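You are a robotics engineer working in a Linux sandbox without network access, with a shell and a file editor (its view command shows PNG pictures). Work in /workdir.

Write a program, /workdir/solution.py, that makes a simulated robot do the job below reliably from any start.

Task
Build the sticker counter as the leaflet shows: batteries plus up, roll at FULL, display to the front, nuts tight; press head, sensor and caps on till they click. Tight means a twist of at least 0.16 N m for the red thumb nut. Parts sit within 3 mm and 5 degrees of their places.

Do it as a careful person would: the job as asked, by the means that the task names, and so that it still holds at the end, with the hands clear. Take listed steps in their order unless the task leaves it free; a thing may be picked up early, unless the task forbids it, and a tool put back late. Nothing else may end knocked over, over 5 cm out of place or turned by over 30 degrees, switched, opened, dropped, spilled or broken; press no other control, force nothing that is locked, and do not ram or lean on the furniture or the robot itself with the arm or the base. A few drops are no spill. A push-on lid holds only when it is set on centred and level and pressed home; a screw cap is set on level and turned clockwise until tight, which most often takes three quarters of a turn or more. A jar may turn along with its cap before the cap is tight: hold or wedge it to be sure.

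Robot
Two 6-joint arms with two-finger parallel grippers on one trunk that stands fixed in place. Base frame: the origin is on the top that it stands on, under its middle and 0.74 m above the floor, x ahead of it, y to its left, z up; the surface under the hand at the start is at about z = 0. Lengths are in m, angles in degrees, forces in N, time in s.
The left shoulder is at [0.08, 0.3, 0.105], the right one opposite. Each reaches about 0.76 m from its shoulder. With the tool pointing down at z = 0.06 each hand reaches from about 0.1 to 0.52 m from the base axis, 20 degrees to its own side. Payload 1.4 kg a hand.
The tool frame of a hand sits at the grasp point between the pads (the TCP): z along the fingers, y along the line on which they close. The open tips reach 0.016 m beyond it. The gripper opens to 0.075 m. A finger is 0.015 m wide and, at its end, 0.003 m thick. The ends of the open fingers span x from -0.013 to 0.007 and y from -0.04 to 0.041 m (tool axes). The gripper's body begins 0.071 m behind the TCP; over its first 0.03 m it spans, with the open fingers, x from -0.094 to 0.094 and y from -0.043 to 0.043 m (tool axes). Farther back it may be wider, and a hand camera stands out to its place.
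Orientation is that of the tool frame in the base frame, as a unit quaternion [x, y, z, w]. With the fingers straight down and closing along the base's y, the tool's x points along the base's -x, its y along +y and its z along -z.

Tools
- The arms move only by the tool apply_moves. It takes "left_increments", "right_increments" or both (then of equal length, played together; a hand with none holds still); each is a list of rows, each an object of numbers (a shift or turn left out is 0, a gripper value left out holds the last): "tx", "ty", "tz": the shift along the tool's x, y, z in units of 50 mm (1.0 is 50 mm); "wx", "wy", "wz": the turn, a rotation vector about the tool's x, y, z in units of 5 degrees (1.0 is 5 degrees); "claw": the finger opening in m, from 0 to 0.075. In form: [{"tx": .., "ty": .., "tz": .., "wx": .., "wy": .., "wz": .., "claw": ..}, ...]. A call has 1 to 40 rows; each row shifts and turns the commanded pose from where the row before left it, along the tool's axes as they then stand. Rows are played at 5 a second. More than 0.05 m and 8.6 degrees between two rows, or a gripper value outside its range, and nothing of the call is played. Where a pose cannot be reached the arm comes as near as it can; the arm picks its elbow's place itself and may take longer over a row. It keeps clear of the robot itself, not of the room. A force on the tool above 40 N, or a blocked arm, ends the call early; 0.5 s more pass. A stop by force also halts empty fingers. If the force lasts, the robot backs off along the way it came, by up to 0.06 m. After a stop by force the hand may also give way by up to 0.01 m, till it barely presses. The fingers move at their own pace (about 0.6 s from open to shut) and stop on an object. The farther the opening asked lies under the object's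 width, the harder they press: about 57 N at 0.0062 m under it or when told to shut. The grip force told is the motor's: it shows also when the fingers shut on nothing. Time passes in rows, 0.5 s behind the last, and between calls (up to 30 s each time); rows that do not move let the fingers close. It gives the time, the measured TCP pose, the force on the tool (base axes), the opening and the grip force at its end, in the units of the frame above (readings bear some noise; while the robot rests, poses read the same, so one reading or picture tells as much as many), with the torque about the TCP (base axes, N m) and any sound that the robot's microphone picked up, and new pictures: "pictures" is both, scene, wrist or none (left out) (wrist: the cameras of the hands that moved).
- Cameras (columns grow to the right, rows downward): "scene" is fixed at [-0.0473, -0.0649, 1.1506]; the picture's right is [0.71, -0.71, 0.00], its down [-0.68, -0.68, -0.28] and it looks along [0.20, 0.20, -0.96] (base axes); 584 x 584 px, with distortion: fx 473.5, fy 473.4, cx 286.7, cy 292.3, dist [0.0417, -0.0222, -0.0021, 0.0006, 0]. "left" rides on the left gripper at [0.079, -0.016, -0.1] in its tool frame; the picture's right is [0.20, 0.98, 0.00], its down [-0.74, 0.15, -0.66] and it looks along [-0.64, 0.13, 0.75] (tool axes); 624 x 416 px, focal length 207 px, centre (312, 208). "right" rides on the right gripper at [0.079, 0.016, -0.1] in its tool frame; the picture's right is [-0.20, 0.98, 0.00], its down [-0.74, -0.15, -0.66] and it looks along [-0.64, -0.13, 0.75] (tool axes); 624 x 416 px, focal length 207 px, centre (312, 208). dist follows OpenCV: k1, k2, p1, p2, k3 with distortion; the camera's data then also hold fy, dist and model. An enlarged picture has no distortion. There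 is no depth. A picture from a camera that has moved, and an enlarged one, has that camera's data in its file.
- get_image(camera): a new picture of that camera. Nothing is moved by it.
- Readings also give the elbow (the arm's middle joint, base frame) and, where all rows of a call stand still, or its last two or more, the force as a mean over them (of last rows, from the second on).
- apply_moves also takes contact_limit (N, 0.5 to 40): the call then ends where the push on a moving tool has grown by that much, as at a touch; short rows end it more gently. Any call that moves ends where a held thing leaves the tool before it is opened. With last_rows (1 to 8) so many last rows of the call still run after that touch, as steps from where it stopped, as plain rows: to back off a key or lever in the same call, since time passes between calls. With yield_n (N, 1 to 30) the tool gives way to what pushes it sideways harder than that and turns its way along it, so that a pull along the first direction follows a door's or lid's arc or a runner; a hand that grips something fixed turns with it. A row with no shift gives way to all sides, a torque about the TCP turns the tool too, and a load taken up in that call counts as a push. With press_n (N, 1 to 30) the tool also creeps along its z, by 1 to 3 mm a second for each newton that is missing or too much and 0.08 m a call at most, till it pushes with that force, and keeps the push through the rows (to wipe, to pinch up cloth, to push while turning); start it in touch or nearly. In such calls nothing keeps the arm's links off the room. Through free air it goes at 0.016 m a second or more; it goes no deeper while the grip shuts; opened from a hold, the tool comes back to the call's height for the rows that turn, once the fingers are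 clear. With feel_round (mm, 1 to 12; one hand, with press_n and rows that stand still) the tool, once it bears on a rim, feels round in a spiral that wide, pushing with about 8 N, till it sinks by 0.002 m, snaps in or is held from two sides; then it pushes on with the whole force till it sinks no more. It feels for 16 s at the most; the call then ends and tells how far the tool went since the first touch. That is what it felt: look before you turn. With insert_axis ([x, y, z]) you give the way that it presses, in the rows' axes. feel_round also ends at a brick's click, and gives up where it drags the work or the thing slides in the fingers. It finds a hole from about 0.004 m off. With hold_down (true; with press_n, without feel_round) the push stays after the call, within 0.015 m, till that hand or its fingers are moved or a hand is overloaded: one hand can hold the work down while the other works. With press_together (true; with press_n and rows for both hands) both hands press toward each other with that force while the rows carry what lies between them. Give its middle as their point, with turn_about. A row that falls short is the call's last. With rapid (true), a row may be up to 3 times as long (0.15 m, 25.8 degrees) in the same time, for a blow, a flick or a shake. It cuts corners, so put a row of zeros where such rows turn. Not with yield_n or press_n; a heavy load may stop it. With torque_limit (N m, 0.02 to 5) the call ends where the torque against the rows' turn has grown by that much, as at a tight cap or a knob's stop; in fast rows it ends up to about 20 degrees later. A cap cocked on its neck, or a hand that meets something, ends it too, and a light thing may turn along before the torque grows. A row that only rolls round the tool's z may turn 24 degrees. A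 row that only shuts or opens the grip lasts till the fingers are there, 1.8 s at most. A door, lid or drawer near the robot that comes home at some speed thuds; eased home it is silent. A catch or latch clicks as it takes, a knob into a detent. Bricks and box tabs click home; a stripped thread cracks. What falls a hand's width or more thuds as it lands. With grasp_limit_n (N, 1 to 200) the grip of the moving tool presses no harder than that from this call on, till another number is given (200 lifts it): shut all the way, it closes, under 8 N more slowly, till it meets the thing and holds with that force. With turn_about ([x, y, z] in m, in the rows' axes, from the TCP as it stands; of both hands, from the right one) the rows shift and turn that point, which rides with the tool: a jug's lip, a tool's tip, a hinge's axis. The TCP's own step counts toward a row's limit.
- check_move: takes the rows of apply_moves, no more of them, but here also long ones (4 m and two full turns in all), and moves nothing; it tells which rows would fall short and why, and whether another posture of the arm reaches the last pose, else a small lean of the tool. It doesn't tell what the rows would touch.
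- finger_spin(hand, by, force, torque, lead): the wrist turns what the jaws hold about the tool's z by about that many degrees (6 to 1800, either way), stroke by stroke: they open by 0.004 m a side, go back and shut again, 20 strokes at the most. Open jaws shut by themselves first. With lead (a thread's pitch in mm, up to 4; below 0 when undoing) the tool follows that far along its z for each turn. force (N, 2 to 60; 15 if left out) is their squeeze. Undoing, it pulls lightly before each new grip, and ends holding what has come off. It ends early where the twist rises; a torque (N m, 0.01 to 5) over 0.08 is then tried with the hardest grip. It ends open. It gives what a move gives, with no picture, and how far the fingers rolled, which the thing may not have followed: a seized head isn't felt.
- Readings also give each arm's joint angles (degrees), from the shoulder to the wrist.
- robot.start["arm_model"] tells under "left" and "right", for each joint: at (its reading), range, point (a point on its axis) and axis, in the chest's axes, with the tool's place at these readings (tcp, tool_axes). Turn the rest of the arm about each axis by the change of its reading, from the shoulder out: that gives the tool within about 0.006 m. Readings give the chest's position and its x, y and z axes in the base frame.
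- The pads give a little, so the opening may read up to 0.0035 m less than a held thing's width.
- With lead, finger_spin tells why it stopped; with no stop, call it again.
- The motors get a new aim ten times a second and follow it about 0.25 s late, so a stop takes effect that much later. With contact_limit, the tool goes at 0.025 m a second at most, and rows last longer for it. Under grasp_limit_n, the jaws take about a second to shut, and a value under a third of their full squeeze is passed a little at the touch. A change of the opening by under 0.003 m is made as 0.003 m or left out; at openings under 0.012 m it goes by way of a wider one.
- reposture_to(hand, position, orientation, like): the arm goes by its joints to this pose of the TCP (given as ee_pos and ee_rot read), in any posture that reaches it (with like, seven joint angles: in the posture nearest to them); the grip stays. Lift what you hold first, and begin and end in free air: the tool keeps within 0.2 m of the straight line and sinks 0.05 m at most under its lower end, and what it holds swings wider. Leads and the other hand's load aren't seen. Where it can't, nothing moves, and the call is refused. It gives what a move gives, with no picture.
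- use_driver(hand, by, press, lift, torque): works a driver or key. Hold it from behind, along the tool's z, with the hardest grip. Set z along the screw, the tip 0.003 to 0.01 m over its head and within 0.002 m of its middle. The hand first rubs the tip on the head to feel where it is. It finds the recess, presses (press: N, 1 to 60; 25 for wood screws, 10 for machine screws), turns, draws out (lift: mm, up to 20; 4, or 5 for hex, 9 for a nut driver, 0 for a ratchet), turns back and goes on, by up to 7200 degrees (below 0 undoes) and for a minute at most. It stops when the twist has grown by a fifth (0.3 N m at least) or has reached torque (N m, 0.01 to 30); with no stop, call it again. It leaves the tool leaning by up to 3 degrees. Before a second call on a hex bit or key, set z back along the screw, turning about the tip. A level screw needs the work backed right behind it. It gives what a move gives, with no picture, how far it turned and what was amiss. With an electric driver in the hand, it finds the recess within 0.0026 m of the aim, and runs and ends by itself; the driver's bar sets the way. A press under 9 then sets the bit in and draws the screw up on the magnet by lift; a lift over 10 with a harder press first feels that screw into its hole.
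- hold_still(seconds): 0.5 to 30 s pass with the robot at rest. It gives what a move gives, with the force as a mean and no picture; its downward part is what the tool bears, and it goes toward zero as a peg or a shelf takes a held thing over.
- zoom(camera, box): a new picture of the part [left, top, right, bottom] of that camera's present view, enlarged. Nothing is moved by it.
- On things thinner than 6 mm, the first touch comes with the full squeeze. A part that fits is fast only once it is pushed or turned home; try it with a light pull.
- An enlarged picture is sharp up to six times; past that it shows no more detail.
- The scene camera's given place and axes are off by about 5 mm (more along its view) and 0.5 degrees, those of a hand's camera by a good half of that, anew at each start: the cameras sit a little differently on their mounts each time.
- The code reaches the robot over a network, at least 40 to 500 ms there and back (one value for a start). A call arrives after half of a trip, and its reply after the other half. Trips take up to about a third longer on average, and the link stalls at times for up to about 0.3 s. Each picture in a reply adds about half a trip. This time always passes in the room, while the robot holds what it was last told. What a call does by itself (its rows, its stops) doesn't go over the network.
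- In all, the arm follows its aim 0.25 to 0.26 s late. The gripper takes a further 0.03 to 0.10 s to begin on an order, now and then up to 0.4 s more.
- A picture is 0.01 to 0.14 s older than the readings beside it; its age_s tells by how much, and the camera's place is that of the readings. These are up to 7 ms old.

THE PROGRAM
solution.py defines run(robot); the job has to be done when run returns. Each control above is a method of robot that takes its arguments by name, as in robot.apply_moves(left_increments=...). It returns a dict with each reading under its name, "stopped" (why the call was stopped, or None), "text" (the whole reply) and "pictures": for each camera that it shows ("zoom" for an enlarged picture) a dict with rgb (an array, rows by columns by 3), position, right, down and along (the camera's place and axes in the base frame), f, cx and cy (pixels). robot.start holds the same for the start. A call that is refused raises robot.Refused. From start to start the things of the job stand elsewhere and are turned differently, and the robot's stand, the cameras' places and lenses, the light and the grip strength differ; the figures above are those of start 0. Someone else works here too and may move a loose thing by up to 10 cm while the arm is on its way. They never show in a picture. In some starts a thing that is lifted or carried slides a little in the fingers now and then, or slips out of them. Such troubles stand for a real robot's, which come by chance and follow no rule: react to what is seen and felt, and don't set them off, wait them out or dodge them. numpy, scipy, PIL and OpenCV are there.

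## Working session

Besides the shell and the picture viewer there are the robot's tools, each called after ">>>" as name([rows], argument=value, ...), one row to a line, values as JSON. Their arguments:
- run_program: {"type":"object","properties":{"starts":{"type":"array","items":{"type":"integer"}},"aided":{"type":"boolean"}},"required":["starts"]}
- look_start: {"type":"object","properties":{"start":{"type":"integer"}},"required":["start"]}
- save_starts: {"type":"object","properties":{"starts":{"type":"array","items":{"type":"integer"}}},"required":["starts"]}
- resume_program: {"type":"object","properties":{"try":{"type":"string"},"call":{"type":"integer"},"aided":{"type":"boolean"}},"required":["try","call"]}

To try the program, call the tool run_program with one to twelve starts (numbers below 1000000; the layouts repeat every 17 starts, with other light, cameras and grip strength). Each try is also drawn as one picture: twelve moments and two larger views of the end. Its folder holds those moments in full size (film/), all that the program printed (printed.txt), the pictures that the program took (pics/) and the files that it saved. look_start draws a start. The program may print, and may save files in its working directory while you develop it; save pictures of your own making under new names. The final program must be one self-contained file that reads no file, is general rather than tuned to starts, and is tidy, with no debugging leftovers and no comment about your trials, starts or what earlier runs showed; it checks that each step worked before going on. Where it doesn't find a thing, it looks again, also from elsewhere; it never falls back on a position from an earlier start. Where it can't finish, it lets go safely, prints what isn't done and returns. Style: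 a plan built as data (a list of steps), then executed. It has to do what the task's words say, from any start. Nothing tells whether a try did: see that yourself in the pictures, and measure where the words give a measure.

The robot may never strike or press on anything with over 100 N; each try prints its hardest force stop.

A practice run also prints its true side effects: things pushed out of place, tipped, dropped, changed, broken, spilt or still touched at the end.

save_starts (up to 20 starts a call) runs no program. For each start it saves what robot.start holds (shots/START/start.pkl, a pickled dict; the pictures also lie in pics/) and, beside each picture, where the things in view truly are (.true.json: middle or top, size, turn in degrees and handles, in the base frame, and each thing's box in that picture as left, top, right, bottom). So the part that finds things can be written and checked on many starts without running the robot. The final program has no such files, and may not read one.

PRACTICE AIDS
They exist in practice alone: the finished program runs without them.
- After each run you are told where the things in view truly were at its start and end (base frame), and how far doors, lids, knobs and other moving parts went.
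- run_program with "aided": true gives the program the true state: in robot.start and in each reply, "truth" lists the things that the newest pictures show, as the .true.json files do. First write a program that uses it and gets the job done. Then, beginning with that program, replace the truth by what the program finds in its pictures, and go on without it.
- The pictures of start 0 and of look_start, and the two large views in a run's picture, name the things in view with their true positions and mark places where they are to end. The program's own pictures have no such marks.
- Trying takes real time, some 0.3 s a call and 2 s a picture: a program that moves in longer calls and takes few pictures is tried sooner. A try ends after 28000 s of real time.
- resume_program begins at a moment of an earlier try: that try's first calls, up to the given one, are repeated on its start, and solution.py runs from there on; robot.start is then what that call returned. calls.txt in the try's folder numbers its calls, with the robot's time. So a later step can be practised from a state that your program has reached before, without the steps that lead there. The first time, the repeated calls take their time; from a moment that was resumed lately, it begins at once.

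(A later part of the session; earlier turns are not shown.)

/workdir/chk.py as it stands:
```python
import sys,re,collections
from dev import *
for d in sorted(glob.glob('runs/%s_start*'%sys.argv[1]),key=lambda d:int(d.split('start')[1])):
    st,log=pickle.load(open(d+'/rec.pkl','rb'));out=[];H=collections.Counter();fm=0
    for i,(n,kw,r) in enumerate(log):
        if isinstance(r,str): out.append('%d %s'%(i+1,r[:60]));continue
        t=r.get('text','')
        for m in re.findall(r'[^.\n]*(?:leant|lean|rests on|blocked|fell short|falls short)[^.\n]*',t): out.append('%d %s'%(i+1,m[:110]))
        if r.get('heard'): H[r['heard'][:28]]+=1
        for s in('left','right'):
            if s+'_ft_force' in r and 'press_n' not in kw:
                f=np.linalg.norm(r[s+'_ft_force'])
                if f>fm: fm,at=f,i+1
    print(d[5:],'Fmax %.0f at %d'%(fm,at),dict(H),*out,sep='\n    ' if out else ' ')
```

>>> run_program(starts=[49,50,51,52,53,54,55,56,57,58,59,60])

```text
start 49: the program ran to its end; ended at 1463 s after 658 calls; force stops 0; side effects: none; picture: runs/025_start49/film.png
truly, at the start (base frame, m): sticker counter base middle [0.335, -0.18, 0.05], turned -90.0 degrees; brass thrust bush middle [0.296, 0.274, 0.006], turned -75.0 degrees; orange reel platter middle [0.277, 0.166, 0.018], turned -68.0 degrees; clear top flange middle [0.285, -0.387, 0.008], turned -70.0 degrees; brass thrust bush middle [0.171, 0.079, 0.006], turned 45.0 degrees; orange reel platter middle [0.16, -0.056, 0.018], turned -40.0 degrees; clear top flange middle [0.398, -0.397, 0.008], turned 180.0 degrees; full sticker roll middle [0.431, 0.016, 0.017], turned -153.0 degrees; empty card core middle [0.519, 0.111, 0.017], turned -26.0 degrees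; white guide roller middle [0.369, -0.657, 0.018], turned -138.0 degrees; white guide roller middle [0.221, -0.597, 0.018], turned 72.0 degrees; white guide roller middle [0.214, -0.156, 0.018], turned 149.0 degrees; green battery middle [0.465, -0.198, 0.025], turned -23.0 degrees; green battery middle [0.305, -0.613, 0.025], turned -140.0 degrees; red thumb nut middle [0.487, -0.057, 0.007], turned -159.0 degrees; red thumb nut middle [0.331, 0.006, 0.007], turned 159.0 degrees
truly, at the end (base frame, m): sticker counter base middle [0.335, -0.18, 0.05], turned -90.0 degrees; brass thrust bush middle [0.357, -0.095, 0.026], turned -11.0 degrees; orange reel platter middle [0.357, -0.095, 0.05], turned 111.0 degrees; clear top flange middle [0.357, -0.095, 0.078], turned -9.0 degrees; brass thrust bush middle [0.357, -0.265, 0.026], turned -16.0 degrees; orange reel platter middle [0.357, -0.265, 0.05], turned -100.0 degrees; clear top flange middle [0.357, -0.265, 0.078], turned -151.0 degrees; full sticker roll middle [0.358, -0.095, 0.053], turned 132.0 degrees; empty card core middle [0.357, -0.265, 0.053], turned -120.0 degrees; white guide roller middle [0.285, -0.296, 0.052], turned 139.0 degrees; white guide roller middle [0.281, -0.238, 0.052], turned 148.0 degrees; white guide roller middle [0.281, -0.118, 0.052], turned 83.0 degrees; red thumb nut middle [0.357, -0.265, 0.093], turned 153.0 degrees; red thumb nut middle [0.357, -0.095, 0.093], turned 174.0 degrees; black pin cap middle [0.281, -0.238, 0.076], turned 56.0 degrees; black pin cap middle [0.285, -0.296, 0.076], turned -66.0 degrees
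ALL OK 658

start 50: the program ran to its end; ended at 1888 s after 877 calls; force stops 0; side effects: none; picture: runs/025_start50/film.png
truly, at the start (base frame, m): sticker counter base middle [0.275, 0.004, 0.05], turned 2.0 degrees; brass thrust bush middle [0.32, 0.358, 0.006], turned -112.0 degrees; orange reel platter middle [0.336, 0.168, 0.018], turned 84.0 degrees; clear top flange middle [0.523, -0.335, 0.008], turned -114.0 degrees; brass thrust bush middle [0.227, 0.337, 0.006], turned 97.0 degrees; orange reel platter middle [0.419, 0.302, 0.018], turned -153.0 degrees; clear top flange middle [0.409, -0.166, 0.008], turned -100.0 degrees; full sticker roll middle [0.399, 0.418, 0.017], turned -122.0 degrees; empty card core middle [0.137, 0.191, 0.017], turned -23.0 degrees; white guide roller middle [0.409, -0.426, 0.018], turned -140.0 degrees; white guide roller middle [0.233, -0.366, 0.018], turned 131.0 degrees; white guide roller middle [0.284, -0.402, 0.018], turned 177.0 degrees; green battery middle [0.294, -0.232, 0.025], turned -135.0 degrees; green battery middle [0.261, -0.445, 0.025], turned 50.0 degrees; red thumb nut middle [0.478, 0.182, 0.007], turned 177.0 degrees; red thumb nut middle [0.502, -0.006, 0.007], turned -160.0 degrees
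truly, at the end (base frame, m): sticker counter base middle [0.275, 0.004, 0.05], turned 2.0 degrees; orange reel platter middle [0.189, 0.023, 0.05], turned 42.0 degrees; clear top flange middle [0.359, 0.028, 0.078], turned 143.0 degrees; orange reel platter middle [0.359, 0.029, 0.05], turned 164.0 degrees; clear top flange middle [0.189, 0.023, 0.078], turned -97.0 degrees; full sticker roll middle [0.189, 0.023, 0.053], turned 148.0 degrees; empty card core middle [0.36, 0.029, 0.053], turned 84.0 degrees; white guide roller middle [0.392, -0.043, 0.052], turned 163.0 degrees; white guide roller middle [0.214, -0.052, 0.052], turned -168.0 degrees; white guide roller middle [0.334, -0.048, 0.052], turned -167.0 degrees; red thumb nut middle [0.189, 0.023, 0.093], turned -166.0 degrees; red thumb nut middle [0.359, 0.029, 0.093], turned 114.0 degrees; black pin cap middle [0.392, -0.042, 0.076], turned -156.0 degrees; black pin cap middle [0.214, -0.052, 0.076], turned 99.0 degrees; black pin cap middle [0.334, -0.048, 0.076], turned -99.0 degrees; yellow fork sensor middle [0.276, -0.05, 0.047], turned -179.0 degrees
head: the head slipped out of the fingers 155
full roll: the roll slipped out of the fingers 303
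ALL OK 877

start 51: the program ran to its end; ended at 1513 s after 778 calls; force stops 0; side effects: none; picture: runs/025_start51/film.png
truly, at the start (base frame, m): sticker counter base middle [0.335, 0.12, 0.05], turned -90.0 degrees; brass thrust bush middle [0.496, 0.342, 0.006], turned 122.0 degrees; orange reel platter middle [0.211, 0.354, 0.018], turned 152.0 degrees; clear top flange middle [0.143, -0.033, 0.008], turned -82.0 degrees; brass thrust bush middle [0.125, 0.504, 0.006], turned -61.0 degrees; orange reel platter middle [0.162, 0.14, 0.018], turned 57.0 degrees; clear top flange middle [0.422, -0.355, 0.008], turned 110.0 degrees; full sticker roll middle [0.414, 0.369, 0.017], turned 142.0 degrees; empty card core middle [0.313, 0.314, 0.017], turned -179.0 degrees; white guide roller middle [0.49, -0.158, 0.018], turned 141.0 degrees; white guide roller middle [0.398, -0.116, 0.018], turned 159.0 degrees; white guide roller middle [0.474, 0.012, 0.018], turned -135.0 degrees; green battery middle [0.334, -0.259, 0.025], turned -14.0 degrees; green battery middle [0.497, -0.091, 0.025], turned 116.0 degrees; red thumb nut middle [0.449, 0.221, 0.007], turned -154.0 degrees; red thumb nut middle [0.46, 0.141, 0.007], turned 175.0 degrees
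truly, at the end (base frame, m): sticker counter base middle [0.335, 0.12, 0.05], turned -90.0 degrees; orange reel platter middle [0.357, 0.205, 0.05], turned 167.0 degrees; clear top flange middle [0.357, 0.205, 0.078], turned 23.0 degrees; orange reel platter middle [0.357, 0.035, 0.05], turned 58.0 degrees; clear top flange middle [0.357, 0.035, 0.078], turned 4.0 degrees; full sticker roll middle [0.357, 0.205, 0.053], turned 127.0 degrees; empty card core middle [0.357, 0.035, 0.053], turned 120.0 degrees; white guide roller middle [0.285, 0.004, 0.052], turned -144.0 degrees; white guide roller middle [0.281, 0.062, 0.052], turned -170.0 degrees; white guide roller middle [0.281, 0.182, 0.052], turned -105.0 degrees; red thumb nut middle [0.357, 0.205, 0.093], turned -139.0 degrees; red thumb nut middle [0.357, 0.035, 0.093], turned -141.0 degrees; black pin cap middle [0.281, 0.182, 0.076], turned -58.0 degrees; black pin cap middle [0.281, 0.062, 0.076], turned 162.0 degrees; black pin cap middle [0.285, 0.004, 0.076], turned 137.0 degrees; yellow fork sensor middle [0.281, 0.12, 0.047], turned -90.0 degrees
ALL OK 778

start 52: the program ran to its end; ended at 1337 s after 735 calls; force stops 0; side effects: none; picture: runs/025_start52/film.png
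truly, at the start (base frame, m): sticker counter base middle [0.344, 0.127, 0.05], turned -89.0 degrees; orange reel platter middle [0.302, 0.469, 0.018], turned 22.0 degrees; clear top flange middle [0.191, -0.028, 0.008], turned -24.0 degrees; brass thrust bush middle [0.089, 0.576, 0.006], turned 150.0 degrees; orange reel platter middle [0.292, 0.34, 0.018], turned 166.0 degrees; clear top flange middle [0.387, -0.101, 0.008], turned 169.0 degrees; full sticker roll middle [0.435, 0.487, 0.017], turned -32.0 degrees; empty card core middle [0.147, 0.418, 0.017], turned -91.0 degrees; white guide roller middle [0.218, 0.128, 0.018], turned 70.0 degrees; white guide roller middle [0.467, -0.097, 0.018], turned -28.0 degrees; white guide roller middle [0.148, -0.128, 0.018], turned -87.0 degrees; green battery middle [0.615, -0.138, 0.025], turned 146.0 degrees; green battery middle [0.111, -0.118, 0.025], turned 136.0 degrees; red thumb nut middle [0.465, 0.107, 0.007], turned -46.0 degrees; red thumb nut middle [0.46, 0.209, 0.007], turned -167.0 degrees; black pin cap middle [0.396, -0.305, 0.006], turned -28.0 degrees
truly, at the end (base frame, m): sticker counter base middle [0.344, 0.127, 0.05], turned -89.0 degrees; orange reel platter middle [0.365, 0.212, 0.05], turned -22.0 degrees; clear top flange middle [0.365, 0.212, 0.078], turned 22.0 degrees; orange reel platter middle [0.367, 0.042, 0.05], turned 107.0 degrees; clear top flange middle [0.368, 0.042, 0.078], turned -26.0 degrees; full sticker roll middle [0.365, 0.213, 0.053], turned -46.0 degrees; empty card core middle [0.367, 0.042, 0.053], turned -90.0 degrees; white guide roller middle [0.289, 0.188, 0.052], turned 100.0 degrees; white guide roller middle [0.291, 0.068, 0.052], turned -42.0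 degrees; white guide roller middle [0.296, 0.01, 0.052], turned -130.0 degrees; red thumb nut middle [0.368, 0.042, 0.093], turned -90.0 degrees; red thumb nut middle [0.365, 0.212, 0.093], turned -136.0 degrees; black pin cap middle [0.291, 0.068, 0.076], turned 33.0 degrees; black pin cap middle [0.296, 0.01, 0.076], turned -127.0 degrees; black pin cap middle [0.289, 0.188, 0.076], turned 58.0 degrees; yellow fork sensor middle [0.29, 0.126, 0.047], turned -89.0 degrees
ALL OK 735

start 53: the program ran to its end; ended at 1395 s after 704 calls; force stops 0; side effects: none; picture: runs/025_start53/film.png
truly, at the start (base frame, m): sticker counter base middle [0.292, 0.076, 0.05], turned 0.0 degrees; brass thrust bush middle [0.099, 0.407, 0.006], turned -25.0 degrees; orange reel platter middle [0.251, 0.306, 0.018], turned 40.0 degrees; clear top flange middle [0.245, -0.338, 0.008], turned -138.0 degrees; brass thrust bush middle [0.2, 0.44, 0.006], turned 45.0 degrees; orange reel platter middle [0.376, 0.234, 0.018], turned -92.0 degrees; clear top flange middle [0.433, -0.098, 0.008], turned -179.0 degrees; full sticker roll middle [0.487, 0.432, 0.017], turned 20.0 degrees; empty card core middle [0.288, 0.468, 0.017], turned -153.0 degrees; white guide roller middle [0.465, -0.274, 0.018], turned -41.0 degrees; white guide roller middle [0.502, -0.158, 0.018], turned -69.0 degrees; green battery middle [0.347, -0.133, 0.025], turned 88.0 degrees; green battery middle [0.488, -0.217, 0.025], turned -151.0 degrees; red thumb nut middle [0.387, 0.374, 0.007], turned 7.0 degrees; red thumb nut middle [0.484, 0.189, 0.007], turned 45.0 degrees; black pin cap middle [0.231, -0.043, 0.006], turned 127.0 degrees
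truly, at the end (base frame, m): sticker counter base middle [0.292, 0.076, 0.05], turned 0.0 degrees; orange reel platter middle [0.208, 0.099, 0.05], turned -6.0 degrees; clear top flange middle [0.207, 0.099, 0.078], turned -169.0 degrees; orange reel platter middle [0.377, 0.097, 0.05], turned -107.0 degrees; clear top flange middle [0.377, 0.098, 0.078], turned -59.0 degrees; full sticker roll middle [0.208, 0.099, 0.053], turned -175.0 degrees; empty card core middle [0.377, 0.098, 0.053], turned 146.0 degrees; white guide roller middle [0.407, 0.025, 0.052], turned -97.0 degrees; white guide roller middle [0.23, 0.022, 0.052], turned -26.0 degrees; white guide roller middle [0.349, 0.021, 0.052], turned -54.0 degrees; red thumb nut middle [0.207, 0.099, 0.093], turned -53.0 degrees; red thumb nut middle [0.377, 0.097, 0.093], turned 105.0 degrees; black pin cap middle [0.23, 0.023, 0.076], turned 156.0 degrees; black pin cap middle [0.408, 0.025, 0.076], turned 101.0 degrees; black pin cap middle [0.35, 0.022, 0.076], turned 136.0 degrees; yellow fork sensor middle [0.292, 0.022, 0.047], turned 0.0 degrees
ALL OK 704

start 54: the program ran to its end; ended at 1349 s after 722 calls; force stops 0; side effects: none; picture: runs/025_start54/film.png
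truly, at the start (base frame, m): sticker counter base middle [0.335, 0.12, 0.05], turned -90.0 degrees; brass thrust bush middle [0.157, 0.252, 0.006], turned -165.0 degrees; orange reel platter middle [0.277, 0.502, 0.018], turned 143.0 degrees; clear top flange middle [0.192, -0.297, 0.008], turned 90.0 degrees; brass thrust bush middle [0.18, 0.439, 0.006], turned 34.0 degrees; orange reel platter middle [0.461, 0.341, 0.018], turned 179.0 degrees; clear top flange middle [0.47, -0.085, 0.008], turned -102.0 degrees; full sticker roll middle [0.4, 0.432, 0.017], turned 180.0 degrees; empty card core middle [0.338, 0.364, 0.017], turned -18.0 degrees; white guide roller middle [0.333, -0.114, 0.018], turned 69.0 degrees; white guide roller middle [0.129, -0.001, 0.018], turned -159.0 degrees; white guide roller middle [0.371, -0.285, 0.018], turned -37.0 degrees; green battery middle [0.376, -0.109, 0.025], turned 146.0 degrees; green battery middle [0.583, -0.138, 0.025], turned -105.0 degrees; red thumb nut middle [0.495, 0.23, 0.007], turned 171.0 degrees; red thumb nut middle [0.486, 0.097, 0.007], turned -100.0 degrees
truly, at the end (base frame, m): sticker counter base middle [0.335, 0.12, 0.05], turned -90.0 degrees; orange reel platter middle [0.357, 0.205, 0.05], turned 113.0 degrees; clear top flange middle [0.357, 0.035, 0.078], turned -91.0 degrees; orange reel platter middle [0.357, 0.035, 0.05], turned 134.0 degrees; clear top flange middle [0.357, 0.205, 0.078], turned 4.0 degrees; full sticker roll middle [0.357, 0.205, 0.053], turned 90.0 degrees; empty card core middle [0.357, 0.035, 0.053], turned -78.0 degrees; white guide roller middle [0.281, 0.062, 0.052], turned 98.0 degrees; white guide roller middle [0.281, 0.182, 0.052], turned -144.0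 degrees; white guide roller middle [0.285, 0.004, 0.052], turned -6.0 degrees; red thumb nut middle [0.357, 0.205, 0.093], turned 52.0 degrees; red thumb nut middle [0.357, 0.035, 0.093], turned -41.0 degrees; black pin cap middle [0.285, 0.004, 0.076], turned 94.0 degrees; black pin cap middle [0.281, 0.182, 0.076], turned 103.0 degrees; black pin cap middle [0.281, 0.062, 0.076], turned 70.0 degrees; yellow fork sensor middle [0.281, 0.12, 0.047], turned -90.0 degrees
cap 2: the cap is not where it was 659
ALL OK 722

start 55: the program ran to its end; ended at 1950 s after 986 calls; force stops 0; side effects: none; picture: runs/025_start55/film.png
truly, at the start (base frame, m): sticker counter base middle [0.337, 0.01, 0.05], turned -93.0 degrees; brass thrust bush middle [0.288, 0.282, 0.006], turned 93.0 degrees; orange reel platter middle [0.178, 0.376, 0.018], turned -117.0 degrees; clear top flange middle [0.162, -0.041, 0.008], turned 7.0 degrees; brass thrust bush middle [0.197, 0.238, 0.006], turned -25.0 degrees; orange reel platter middle [0.376, 0.248, 0.018], turned -173.0 degrees; clear top flange middle [0.393, -0.196, 0.008], turned -178.0 degrees; full sticker roll middle [0.521, 0.331, 0.017], turned 0.0 degrees; empty card core middle [0.394, 0.393, 0.017], turned 25.0 degrees; white guide roller middle [0.295, -0.345, 0.018], turned 112.0 degrees; white guide roller middle [0.428, -0.41, 0.018], turned -129.0 degrees; white guide roller middle [0.194, -0.119, 0.018], turned 176.0 degrees; green battery middle [0.233, -0.443, 0.025], turned -86.0 degrees; green battery middle [0.317, -0.202, 0.025], turned 165.0 degrees; red thumb nut middle [0.473, 0.187, 0.007], turned -113.0 degrees; red thumb nut middle [0.479, 0.1, 0.007], turned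 91.0 degrees
truly, at the end (base frame, m): sticker counter base middle [0.337, 0.01, 0.05], turned -93.0 degrees; orange reel platter middle [0.364, 0.093, 0.05], turned -105.0 degrees; clear top flange middle [0.363, 0.094, 0.078], turned 48.0 degrees; orange reel platter middle [0.353, -0.076, 0.05], turned 153.0 degrees; clear top flange middle [0.354, -0.076, 0.078], turned -152.0 degrees; full sticker roll middle [0.364, 0.094, 0.053], turned -48.0 degrees; empty card core middle [0.353, -0.076, 0.053], turned -38.0 degrees; white guide roller middle [0.28, -0.045, 0.052], turned -11.0 degrees; white guide roller middle [0.28, -0.103, 0.052], turned -11.0 degrees; white guide roller middle [0.286, 0.075, 0.052], turned 157.0 degrees; red thumb nut middle [0.363, 0.093, 0.093], turned -131.0 degrees; red thumb nut middle [0.354, -0.076, 0.093], turned 117.0 degrees; black pin cap middle [0.28, -0.103, 0.076], turned 10.0 degrees; black pin cap middle [0.286, 0.075, 0.076], turned -139.0 degrees; black pin cap middle [0.279, -0.045, 0.076], turned -6.0 degrees; yellow fork sensor middle [0.283, 0.013, 0.047], turned -93.0 degrees
head: the head did not go in 231
head: the head did not go in 321
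ALL OK 986

start 56: the program ran to its end; ended at 1654 s after 843 calls; force stops 0; side effects: none; picture: runs/025_start56/film.png
truly, at the start (base frame, m): sticker counter base middle [0.33, 0.036, 0.05], turned -88.0 degrees; brass thrust bush middle [0.453, 0.236, 0.006], turned -40.0 degrees; orange reel platter middle [0.097, 0.125, 0.018], turned 105.0 degrees; clear top flange middle [0.137, -0.049, 0.008], turned -74.0 degrees; brass thrust bush middle [0.275, 0.264, 0.006], turned 11.0 degrees; orange reel platter middle [0.415, 0.452, 0.018], turned 101.0 degrees; clear top flange middle [0.348, -0.169, 0.008], turned 180.0 degrees; full sticker roll middle [0.352, 0.312, 0.017], turned 146.0 degrees; white guide roller middle [0.549, -0.354, 0.018], turned 23.0 degrees; white guide roller middle [0.309, -0.345, 0.018], turned -177.0 degrees; white guide roller middle [0.418, -0.157, 0.018], turned -28.0 degrees; green battery middle [0.448, -0.052, 0.025], turned -148.0 degrees; green battery middle [0.492, -0.001, 0.025], turned -20.0 degrees; red thumb nut middle [0.46, 0.136, 0.007], turned 176.0 degrees; red thumb nut middle [0.466, 0.066, 0.007], turned -164.0 degrees; black pin cap middle [0.257, -0.342, 0.006], turned -178.0 degrees
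truly, at the end (base frame, m): sticker counter base middle [0.33, 0.036, 0.05], turned -88.0 degrees; orange reel platter middle [0.355, -0.049, 0.05], turned 16.0 degrees; clear top flange middle [0.35, 0.121, 0.078], turned 18.0 degrees; orange reel platter middle [0.35, 0.121, 0.05], turned 43.0 degrees; clear top flange middle [0.355, -0.049, 0.078], turned -179.0 degrees; full sticker roll middle [0.35, 0.121, 0.053], turned 178.0 degrees; empty card core middle [0.355, -0.049, 0.053], turned -5.0 degrees; white guide roller middle [0.283, -0.082, 0.052], turned -95.0 degrees; white guide roller middle [0.278, -0.024, 0.052], turned 65.0 degrees; white guide roller middle [0.274, 0.096, 0.052], turned -39.0 degrees; red thumb nut middle [0.349, 0.121, 0.093], turned -123.0 degrees; red thumb nut middle [0.355, -0.048, 0.093], turned -133.0 degrees; black pin cap middle [0.274, 0.096, 0.076], turned -161.0 degrees; black pin cap middle [0.278, -0.024, 0.076], turned 38.0 degrees; black pin cap middle [0.284, -0.082, 0.076], turned 118.0 degrees; yellow fork sensor middle [0.276, 0.034, 0.047], turned -88.0 degrees
nut 1: the nut did not go in 475
ALL OK 843

start 57: the program ran to its end; ended at 1447 s after 769 calls; force stops 0; side effects: none; picture: runs/025_start57/film.png
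truly, at the start (base frame, m): sticker counter base middle [0.337, 0.123, 0.05], turned -90.0 degrees; brass thrust bush middle [0.487, 0.301, 0.006], turned 46.0 degrees; orange reel platter middle [0.23, 0.366, 0.018], turned 61.0 degrees; clear top flange middle [0.181, -0.319, 0.008], turned -107.0 degrees; brass thrust bush middle [0.094, 0.446, 0.006], turned 62.0 degrees; orange reel platter middle [0.392, 0.378, 0.018], turned -161.0 degrees; clear top flange middle [0.402, -0.105, 0.008], turned -123.0 degrees; full sticker roll middle [0.311, 0.514, 0.017], turned -102.0 degrees; empty card core middle [0.216, 0.162, 0.017], turned -93.0 degrees; white guide roller middle [0.172, 0.093, 0.018], turned -46.0 degrees; white guide roller middle [0.241, -0.125, 0.018], turned -146.0 degrees; white guide roller middle [0.388, -0.238, 0.018], turned -8.0 degrees; green battery middle [0.189, -0.148, 0.025], turned -64.0 degrees; green battery middle [0.491, 0.107, 0.025], turned 119.0 degrees; red thumb nut middle [0.447, 0.229, 0.007], turned -106.0 degrees; red thumb nut middle [0.457, 0.167, 0.007], turned -25.0 degrees
truly, at the end (base frame, m): sticker counter base middle [0.337, 0.123, 0.05], turned -90.0 degrees; orange reel platter middle [0.359, 0.038, 0.05], turned -13.0 degrees; clear top flange middle [0.359, 0.039, 0.078], turned 13.0 degrees; orange reel platter middle [0.36, 0.208, 0.05], turned 168.0 degrees; clear top flange middle [0.36, 0.208, 0.078], turned -4.0 degrees; full sticker roll middle [0.36, 0.208, 0.053], turned -132.0 degrees; empty card core middle [0.359, 0.038, 0.053], turned -92.0 degrees; white guide roller middle [0.284, 0.186, 0.052], turned -46.0 degrees; white guide roller middle [0.283, 0.065, 0.052], turned -58.0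 degrees; white guide roller middle [0.287, 0.007, 0.052], turned -114.0 degrees; red thumb nut middle [0.36, 0.208, 0.093], turned -161.0 degrees; red thumb nut middle [0.359, 0.038, 0.093], turned -130.0 degrees; black pin cap middle [0.287, 0.008, 0.076], turned -52.0 degrees; black pin cap middle [0.284, 0.186, 0.076], turned 173.0 degrees; black pin cap middle [0.283, 0.066, 0.076], turned 17.0 degrees; yellow fork sensor middle [0.283, 0.124, 0.047], turned -90.0 degrees
ALL OK 769

start 58: the program ran to its end; ended at 1557 s after 783 calls; force stops 0; side effects: none; picture: runs/025_start58/film.png
truly, at the start (base frame, m): sticker counter base middle [0.229, -0.029, 0.05], turned 2.0 degrees; brass thrust bush middle [0.289, 0.21, 0.006], turned -172.0 degrees; orange reel platter middle [0.125, 0.133, 0.018], turned 130.0 degrees; clear top flange middle [0.287, -0.205, 0.008], turned 175.0 degrees; brass thrust bush middle [0.284, 0.158, 0.006], turned -95.0 degrees; orange reel platter middle [0.422, 0.294, 0.018], turned -14.0 degrees; clear top flange middle [0.398, -0.191, 0.008], turned -176.0 degrees; full sticker roll middle [0.313, 0.355, 0.017], turned -64.0 degrees; empty card core middle [0.432, 0.041, 0.017], turned -127.0 degrees; white guide roller middle [0.179, -0.397, 0.018], turned 43.0 degrees; white guide roller middle [0.192, -0.263, 0.018], turned 71.0 degrees; white guide roller middle [0.47, -0.08, 0.018], turned 15.0 degrees; green battery middle [0.122, -0.136, 0.025], turned 99.0 degrees; green battery middle [0.496, -0.21, 0.025], turned -16.0 degrees; red thumb nut middle [0.416, 0.178, 0.007], turned 151.0 degrees; red thumb nut middle [0.469, 0.157, 0.007], turned 126.0 degrees
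truly, at the end (base frame, m): sticker counter base middle [0.229, -0.029, 0.05], turned 2.0 degrees; orange reel platter middle [0.144, -0.01, 0.05], turned 115.0 degrees; clear top flange middle [0.144, -0.01, 0.078], turned -123.0 degrees; orange reel platter middle [0.314, -0.004, 0.05], turned -67.0 degrees; clear top flange middle [0.314, -0.004, 0.078], turned -144.0 degrees; full sticker roll middle [0.144, -0.01, 0.053], turned 178.0 degrees; empty card core middle [0.313, -0.004, 0.053], turned -154.0 degrees; white guide roller middle [0.169, -0.085, 0.052], turned 136.0 degrees; white guide roller middle [0.289, -0.081, 0.052], turned 73.0 degrees; white guide roller middle [0.346, -0.075, 0.052], turned -94.0 degrees; red thumb nut middle [0.143, -0.009, 0.093], turned 93.0 degrees; red thumb nut middle [0.313, -0.004, 0.093], turned 52.0 degrees; black pin cap middle [0.169, -0.085, 0.076], turned -174.0 degrees; black pin cap middle [0.289, -0.081, 0.076], turned -144.0 degrees; black pin cap middle [0.346, -0.075, 0.076], turned -69.0 degrees; yellow fork sensor middle [0.231, -0.083, 0.047], turned 1.0 degrees
sensor: the sensor slipped out of the fingers 92
platter 1: the platter is not where it was 256
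ALL OK 783

start 59: the program ran to its end; ended at 1403 s after 755 calls; force stops 0; side effects: none; picture: runs/025_start59/film.png
truly, at the start (base frame, m): sticker counter base middle [0.353, -0.249, 0.05], turned -89.0 degrees; brass thrust bush middle [0.313, 0.007, 0.006], turned 137.0 degrees; orange reel platter middle [0.372, 0.19, 0.018], turned 16.0 degrees; clear top flange middle [0.177, -0.3, 0.008], turned -59.0 degrees; brass thrust bush middle [0.167, -0.194, 0.006], turned -91.0 degrees; orange reel platter middle [0.212, 0.091, 0.018], turned 12.0 degrees; clear top flange middle [0.387, -0.487, 0.008], turned -172.0 degrees; full sticker roll middle [0.501, 0.056, 0.017], turned 128.0 degrees; empty card core middle [0.249, -0.047, 0.017], turned -55.0 degrees; white guide roller middle [0.549, -0.594, 0.018], turned 48.0 degrees; white guide roller middle [0.09, -0.636, 0.018], turned -82.0 degrees; white guide roller middle [0.511, -0.293, 0.018], turned -138.0 degrees; green battery middle [0.451, -0.673, 0.025], turned -113.0 degrees; green battery middle [0.278, -0.462, 0.025], turned 60.0 degrees; red thumb nut middle [0.469, -0.158, 0.007], turned 171.0 degrees; red thumb nut middle [0.481, -0.227, 0.007], turned 13.0 degrees
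truly, at the end (base frame, m): sticker counter base middle [0.353, -0.249, 0.05], turned -89.0 degrees; brass thrust bush middle [0.373, -0.164, 0.026], turned 108.0 degrees; orange reel platter middle [0.374, -0.164, 0.05], turned -87.0 degrees; clear top flange middle [0.373, -0.163, 0.078], turned -88.0 degrees; orange reel platter middle [0.376, -0.334, 0.05], turned -63.0 degrees; clear top flange middle [0.376, -0.333, 0.078], turned -141.0 degrees; full sticker roll middle [0.374, -0.163, 0.053], turned 38.0 degrees; empty card core middle [0.375, -0.334, 0.053], turned -114.0 degrees; white guide roller middle [0.3, -0.308, 0.052], turned 81.0 degrees; white guide roller middle [0.305, -0.365, 0.052], turned -21.0 degrees; white guide roller middle [0.298, -0.187, 0.052], turned 175.0 degrees; red thumb nut middle [0.373, -0.163, 0.093], turned 142.0 degrees; red thumb nut middle [0.376, -0.333, 0.093], turned -74.0 degrees; black pin cap middle [0.298, -0.188, 0.076], turned -162.0 degrees; black pin cap middle [0.305, -0.366, 0.076], turned -120.0 degrees; black pin cap middle [0.3, -0.308, 0.076], turned -153.0 degrees
ALL OK 755

start 60: the program ran to its end; ended at 1761 s after 830 calls; force stops 0; side effects: none; picture: runs/025_start60/film.png
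truly, at the start (base frame, m): sticker counter base middle [0.343, -0.181, 0.05], turned -89.0 degrees; brass thrust bush middle [0.25, 0.006, 0.006], turned -1.0 degrees; orange reel platter middle [0.113, 0.151, 0.018], turned -56.0 degrees; clear top flange middle [0.221, -0.586, 0.008], turned -11.0 degrees; brass thrust bush middle [0.149, 0.024, 0.006], turned -167.0 degrees; orange reel platter middle [0.366, 0.104, 0.018], turned 23.0 degrees; clear top flange middle [0.399, -0.401, 0.008], turned -170.0 degrees; full sticker roll middle [0.529, 0.144, 0.017], turned 11.0 degrees; empty card core middle [0.364, 0.002, 0.017], turned 77.0 degrees; white guide roller middle [0.392, -0.559, 0.018], turned 35.0 degrees; white guide roller middle [0.453, -0.309, 0.018], turned 120.0 degrees; white guide roller middle [0.468, -0.248, 0.018], turned 30.0 degrees; green battery middle [0.161, -0.334, 0.025], turned 21.0 degrees; red thumb nut middle [0.455, -0.042, 0.007], turned 158.0 degrees; red thumb nut middle [0.458, -0.194, 0.007], turned -152.0 degrees; black pin cap middle [0.526, -0.47, 0.006], turned -2.0 degrees
truly, at the end (base frame, m): sticker counter base middle [0.343, -0.181, 0.05], turned -89.0 degrees; orange reel platter middle [0.364, -0.096, 0.05], turned 95.0 degrees; clear top flange middle [0.366, -0.266, 0.078], turned 51.0 degrees; orange reel platter middle [0.366, -0.266, 0.05], turned 7.0 degrees; clear top flange middle [0.364, -0.096, 0.078], turned 177.0 degrees; full sticker roll middle [0.365, -0.097, 0.053], turned -17.0 degrees; empty card core middle [0.366, -0.266, 0.053], turned 62.0 degrees; white guide roller middle [0.295, -0.298, 0.052], turned 22.0 degrees; white guide roller middle [0.29, -0.24, 0.052], turned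 -134.0 degrees; white guide roller middle [0.289, -0.12, 0.052], turned 131.0 degrees; red thumb nut middle [0.364, -0.096, 0.093], turned 100.0 degrees; red thumb nut middle [0.366, -0.266, 0.093], turned -136.0 degrees; black pin cap middle [0.288, -0.12, 0.076], turned -47.0 degrees; black pin cap middle [0.295, -0.298, 0.076], turned -141.0 degrees; black pin cap middle [0.29, -0.24, 0.076], turned 83.0 degrees; yellow fork sensor middle [0.289, -0.182, 0.047], turned 91.0 degrees
bush 2: the bush is not where it was 178
cap 2: the cap slipped out of the fingers 656
cap 3: the cap slipped out of the fingers 747
ALL OK 830
```

```bash
cd /workdir; python3 chk.py 025 | cut -c1-220; python3 disp.py 025; for d in runs/025_*; do echo $d $(grep "state 20" $d/notes.txt); grep "stroke " $d/notes.txt | awk '{printf "%s:%s ", $3, $5} END {print ""}'; done; cat disp.py
```

```text
025_start49 Fmax 6 at 107 {'snap': 5}
025_start50 Fmax 12 at 867 {'snap': 5}
025_start51 Fmax 15 at 144 {'snap': 5}
025_start52 Fmax 14 at 700 {'snap': 5}
025_start53 Fmax 17 at 694 {'snap': 5}
025_start54 Fmax 15 at 714 {'snap': 5}
025_start55 Fmax 19 at 914 {'snap': 5}
025_start56 Fmax 16 at 771 {'snap': 5}
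025_start57 Fmax 10 at 760 {'snap': 5}
025_start58 Fmax 10 at 275 {'thud': 1, 'snap': 5}
025_start59 Fmax 7 at 716 {'snap': 5}
025_start60 Fmax 9 at 145 {'snap': 5, 'thud': 1}
runs/025_start49 [658] state 20 cpu 145 mem 325
28:0.05 28:0.05 28:-0.03 28:0.05 28:0.05 28:0.04 28:0.03 28:0.03 28:0.02 22:-0.15 1:0.46 28:0.00 28:0.07 28:0.02 28:0.01 28:0.07 28:0.01 28:0.03 28:0.06 28:0.04 21:-0.23 1:0.45 
runs/025_start50 [877] state 20 cpu 197 mem 362
28:0.06 28:0.07 28:0.05 28:0.06 28:0.02 28:0.03 28:0.05 28:0.07 28:0.03 21:-0.19 1:0.66 17:0.01 17:0.02 17:0.03 17:0.05 17:0.05 17:0.03 17:0.04 17:0.05 17:0.01 17:0.02 17:0.02 17:0.03 17:0.05 17:0.08 17:0.05 16:-0.06 1:0.52 
runs/025_start51 [778] state 20 cpu 165 mem 324
28:-0.02 28:0.04 28:0.05 28:0.03 28:0.07 28:0.07 28:0.02 28:0.02 28:0.02 19:-0.22 3:0.50 18:0.05 18:0.08 18:0.08 18:0.05 18:0.01 18:0.07 18:0.03 18:0.03 18:0.03 18:0.03 18:0.05 18:0.04 18:0.03 18:0.01 18:0.11 2:-0.22 1:0.40 
runs/025_start52 [735] state 20 cpu 167 mem 325
28:0.06 28:0.05 28:0.07 28:0.01 28:0.03 28:0.02 28:0.04 28:0.04 28:0.00 19:-0.17 2:0.41 25:0.07 25:0.03 25:0.03 25:0.04 25:0.04 25:0.04 25:0.05 25:0.04 25:0.03 25:0.03 21:-0.16 1:0.51 
runs/025_start53 [704] state 20 cpu 144 mem 302
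28:0.04 28:0.02 28:0.04 28:0.05 28:0.02 28:0.05 28:0.03 28:0.04 28:0.02 21:-0.17 1:0.56 28:0.01 28:0.00 28:0.07 28:0.02 28:0.03 28:0.05 28:0.03 28:0.05 28:0.02 19:-0.15 1:0.39 
runs/025_start54 [722] state 20 cpu 152 mem 310
28:0.02 28:0.04 28:0.04 28:0.01 28:0.03 28:0.02 28:0.06 28:0.02 28:0.03 18:-0.07 1:0.53 28:0.04 28:0.02 28:0.04 28:0.01 28:0.08 28:0.02 28:0.01 28:0.05 28:0.05 18:-0.05 1:0.68 
runs/025_start55 [986] state 20 cpu 177 mem 322
28:0.03 28:-0.02 28:0.01 28:-0.01 28:0.05 28:0.03 28:0.02 28:0.07 28:0.05 28:0.13 2:-0.24 1:0.47 28:0.02 28:0.00 28:0.02 28:0.05 28:0.02 28:0.02 28:-0.01 28:0.03 28:0.07 21:-0.16 1:0.49 
runs/025_start56 [843] state 20 cpu 172 mem 327
28:0.05 28:0.05 28:0.05 28:0.03 28:0.05 28:0.02 28:0.08 28:0.02 28:0.06 19:-0.20 3:0.39 22:0.04 22:0.04 22:0.01 22:0.05 22:0.03 22:0.06 22:0.01 22:0.00 22:0.03 22:0.06 22:0.08 22:0.05 6:-0.20 1:0.48 
runs/025_start57 [769] state 20 cpu 152 mem 332
28:-0.02 28:0.06 28:0.02 28:0.04 28:0.03 28:0.03 28:0.03 28:0.03 28:0.02 22:-0.15 1:0.54 17:0.05 17:0.02 17:0.03 17:0.06 17:-0.01 17:0.06 17:0.04 17:0.05 17:0.05 17:0.05 17:0.06 17:0.02 17:0.02 17:0.06 17:0.04 17:0.07 7:-0.04 2:0.40 
runs/025_start58 [783] state 20 cpu 278 mem 374
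19:0.03 19:0.06 19:0.07 19:0.03 19:0.04 19:0.02 19:0.05 19:0.03 19:0.04 19:0.07 19:0.04 19:0.06 19:0.05 19:-0.01 6:-0.18 3:0.45 28:0.03 28:0.05 28:-0.01 28:0.04 28:0.01 28:0.04 28:0.04 28:0.05 28:0.00 22:-0.17 2:0.45 
runs/025_start59 [755] state 20 cpu 171 mem 327
28:0.05 28:0.05 28:0.01 28:0.03 28:0.04 28:0.02 28:0.06 28:0.01 28:0.06 20:-0.24 1:0.43 28:0.05 28:-0.01 28:0.04 28:0.01 28:0.02 28:0.00 28:0.01 28:0.00 28:0.01 22:-0.31 1:0.52 
runs/025_start60 [830] state 20 cpu 216 mem 317
28:0.03 28:0.06 28:0.06 28:0.04 28:0.01 28:0.00 28:0.02 28:0.03 28:0.06 23:-0.21 2:0.48 28:0.02 28:0.01 28:0.02 28:0.06 28:0.03 28:0.01 28:0.01 28:0.04 28:0.03 22:-0.16 1:0.59 
import sys
from lib import *
ims=[]
for d in sorted(glob.glob('runs/%s_start*'%sys.argv[1]),key=lambda d:int(d.split('start')[1])):
    job=state(d+'/state20.pkl');st,log=load(d,False);B=job.world.base.T;P=put(B,[0,.0265,.068]);first=state(d+'/state04.pkl').calls
    best=(0,None)
    for a in job.arms: a.take(st)
    A={a.side:a for a in job.arms}
    for i,(n,kw,r) in enumerate(log):
        if isinstance(r,str): continue
        if 'left_ee_pos' in r:
            for a in job.arms: a.take(r)
        if n in('zoom','get_image') and i>first:
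            a=A[kw['camera']];p=list(r['pictures'].values())[0];v=View(dict(p,rgb=np.zeros((416,624,3))));v.read=a.read;v.T=a.kinematics.camera(v);v.screens=[(hand_screen(a.width),inv(a.kinematics.mount))]
            e=put(inv(B),v.T[:3,3])-[0,.0265,.068];m=-unit(e)[1]*v.f/norm(e)
            if m>best[0] and v.shows(put(B,grid([-.03,.03],[.0265],[.05,.08]))).all(): best=(m,p['file'],v)
    v=best[2];u=v.project(P);r=int(.075*v.f/norm(v.T[:3,3]-P))
    im=up(cv2.resize(cv2.getRectSubPix(rd(best[1]),(2*r,2*r),(float(u[0]),float(u[1]))),(300,300)));cv2.putText(im,d.split('start')[1],(3,18),0,.6,(255,255,0),2);ims.append(im)
ims+=[0*ims[0]]*(-len(ims)%6)
cv2.imwrite('v/a.png',np.vstack([np.hstack(ims[k:k+6]) for k in range(0,len(ims),6)])[...,::-1])
```

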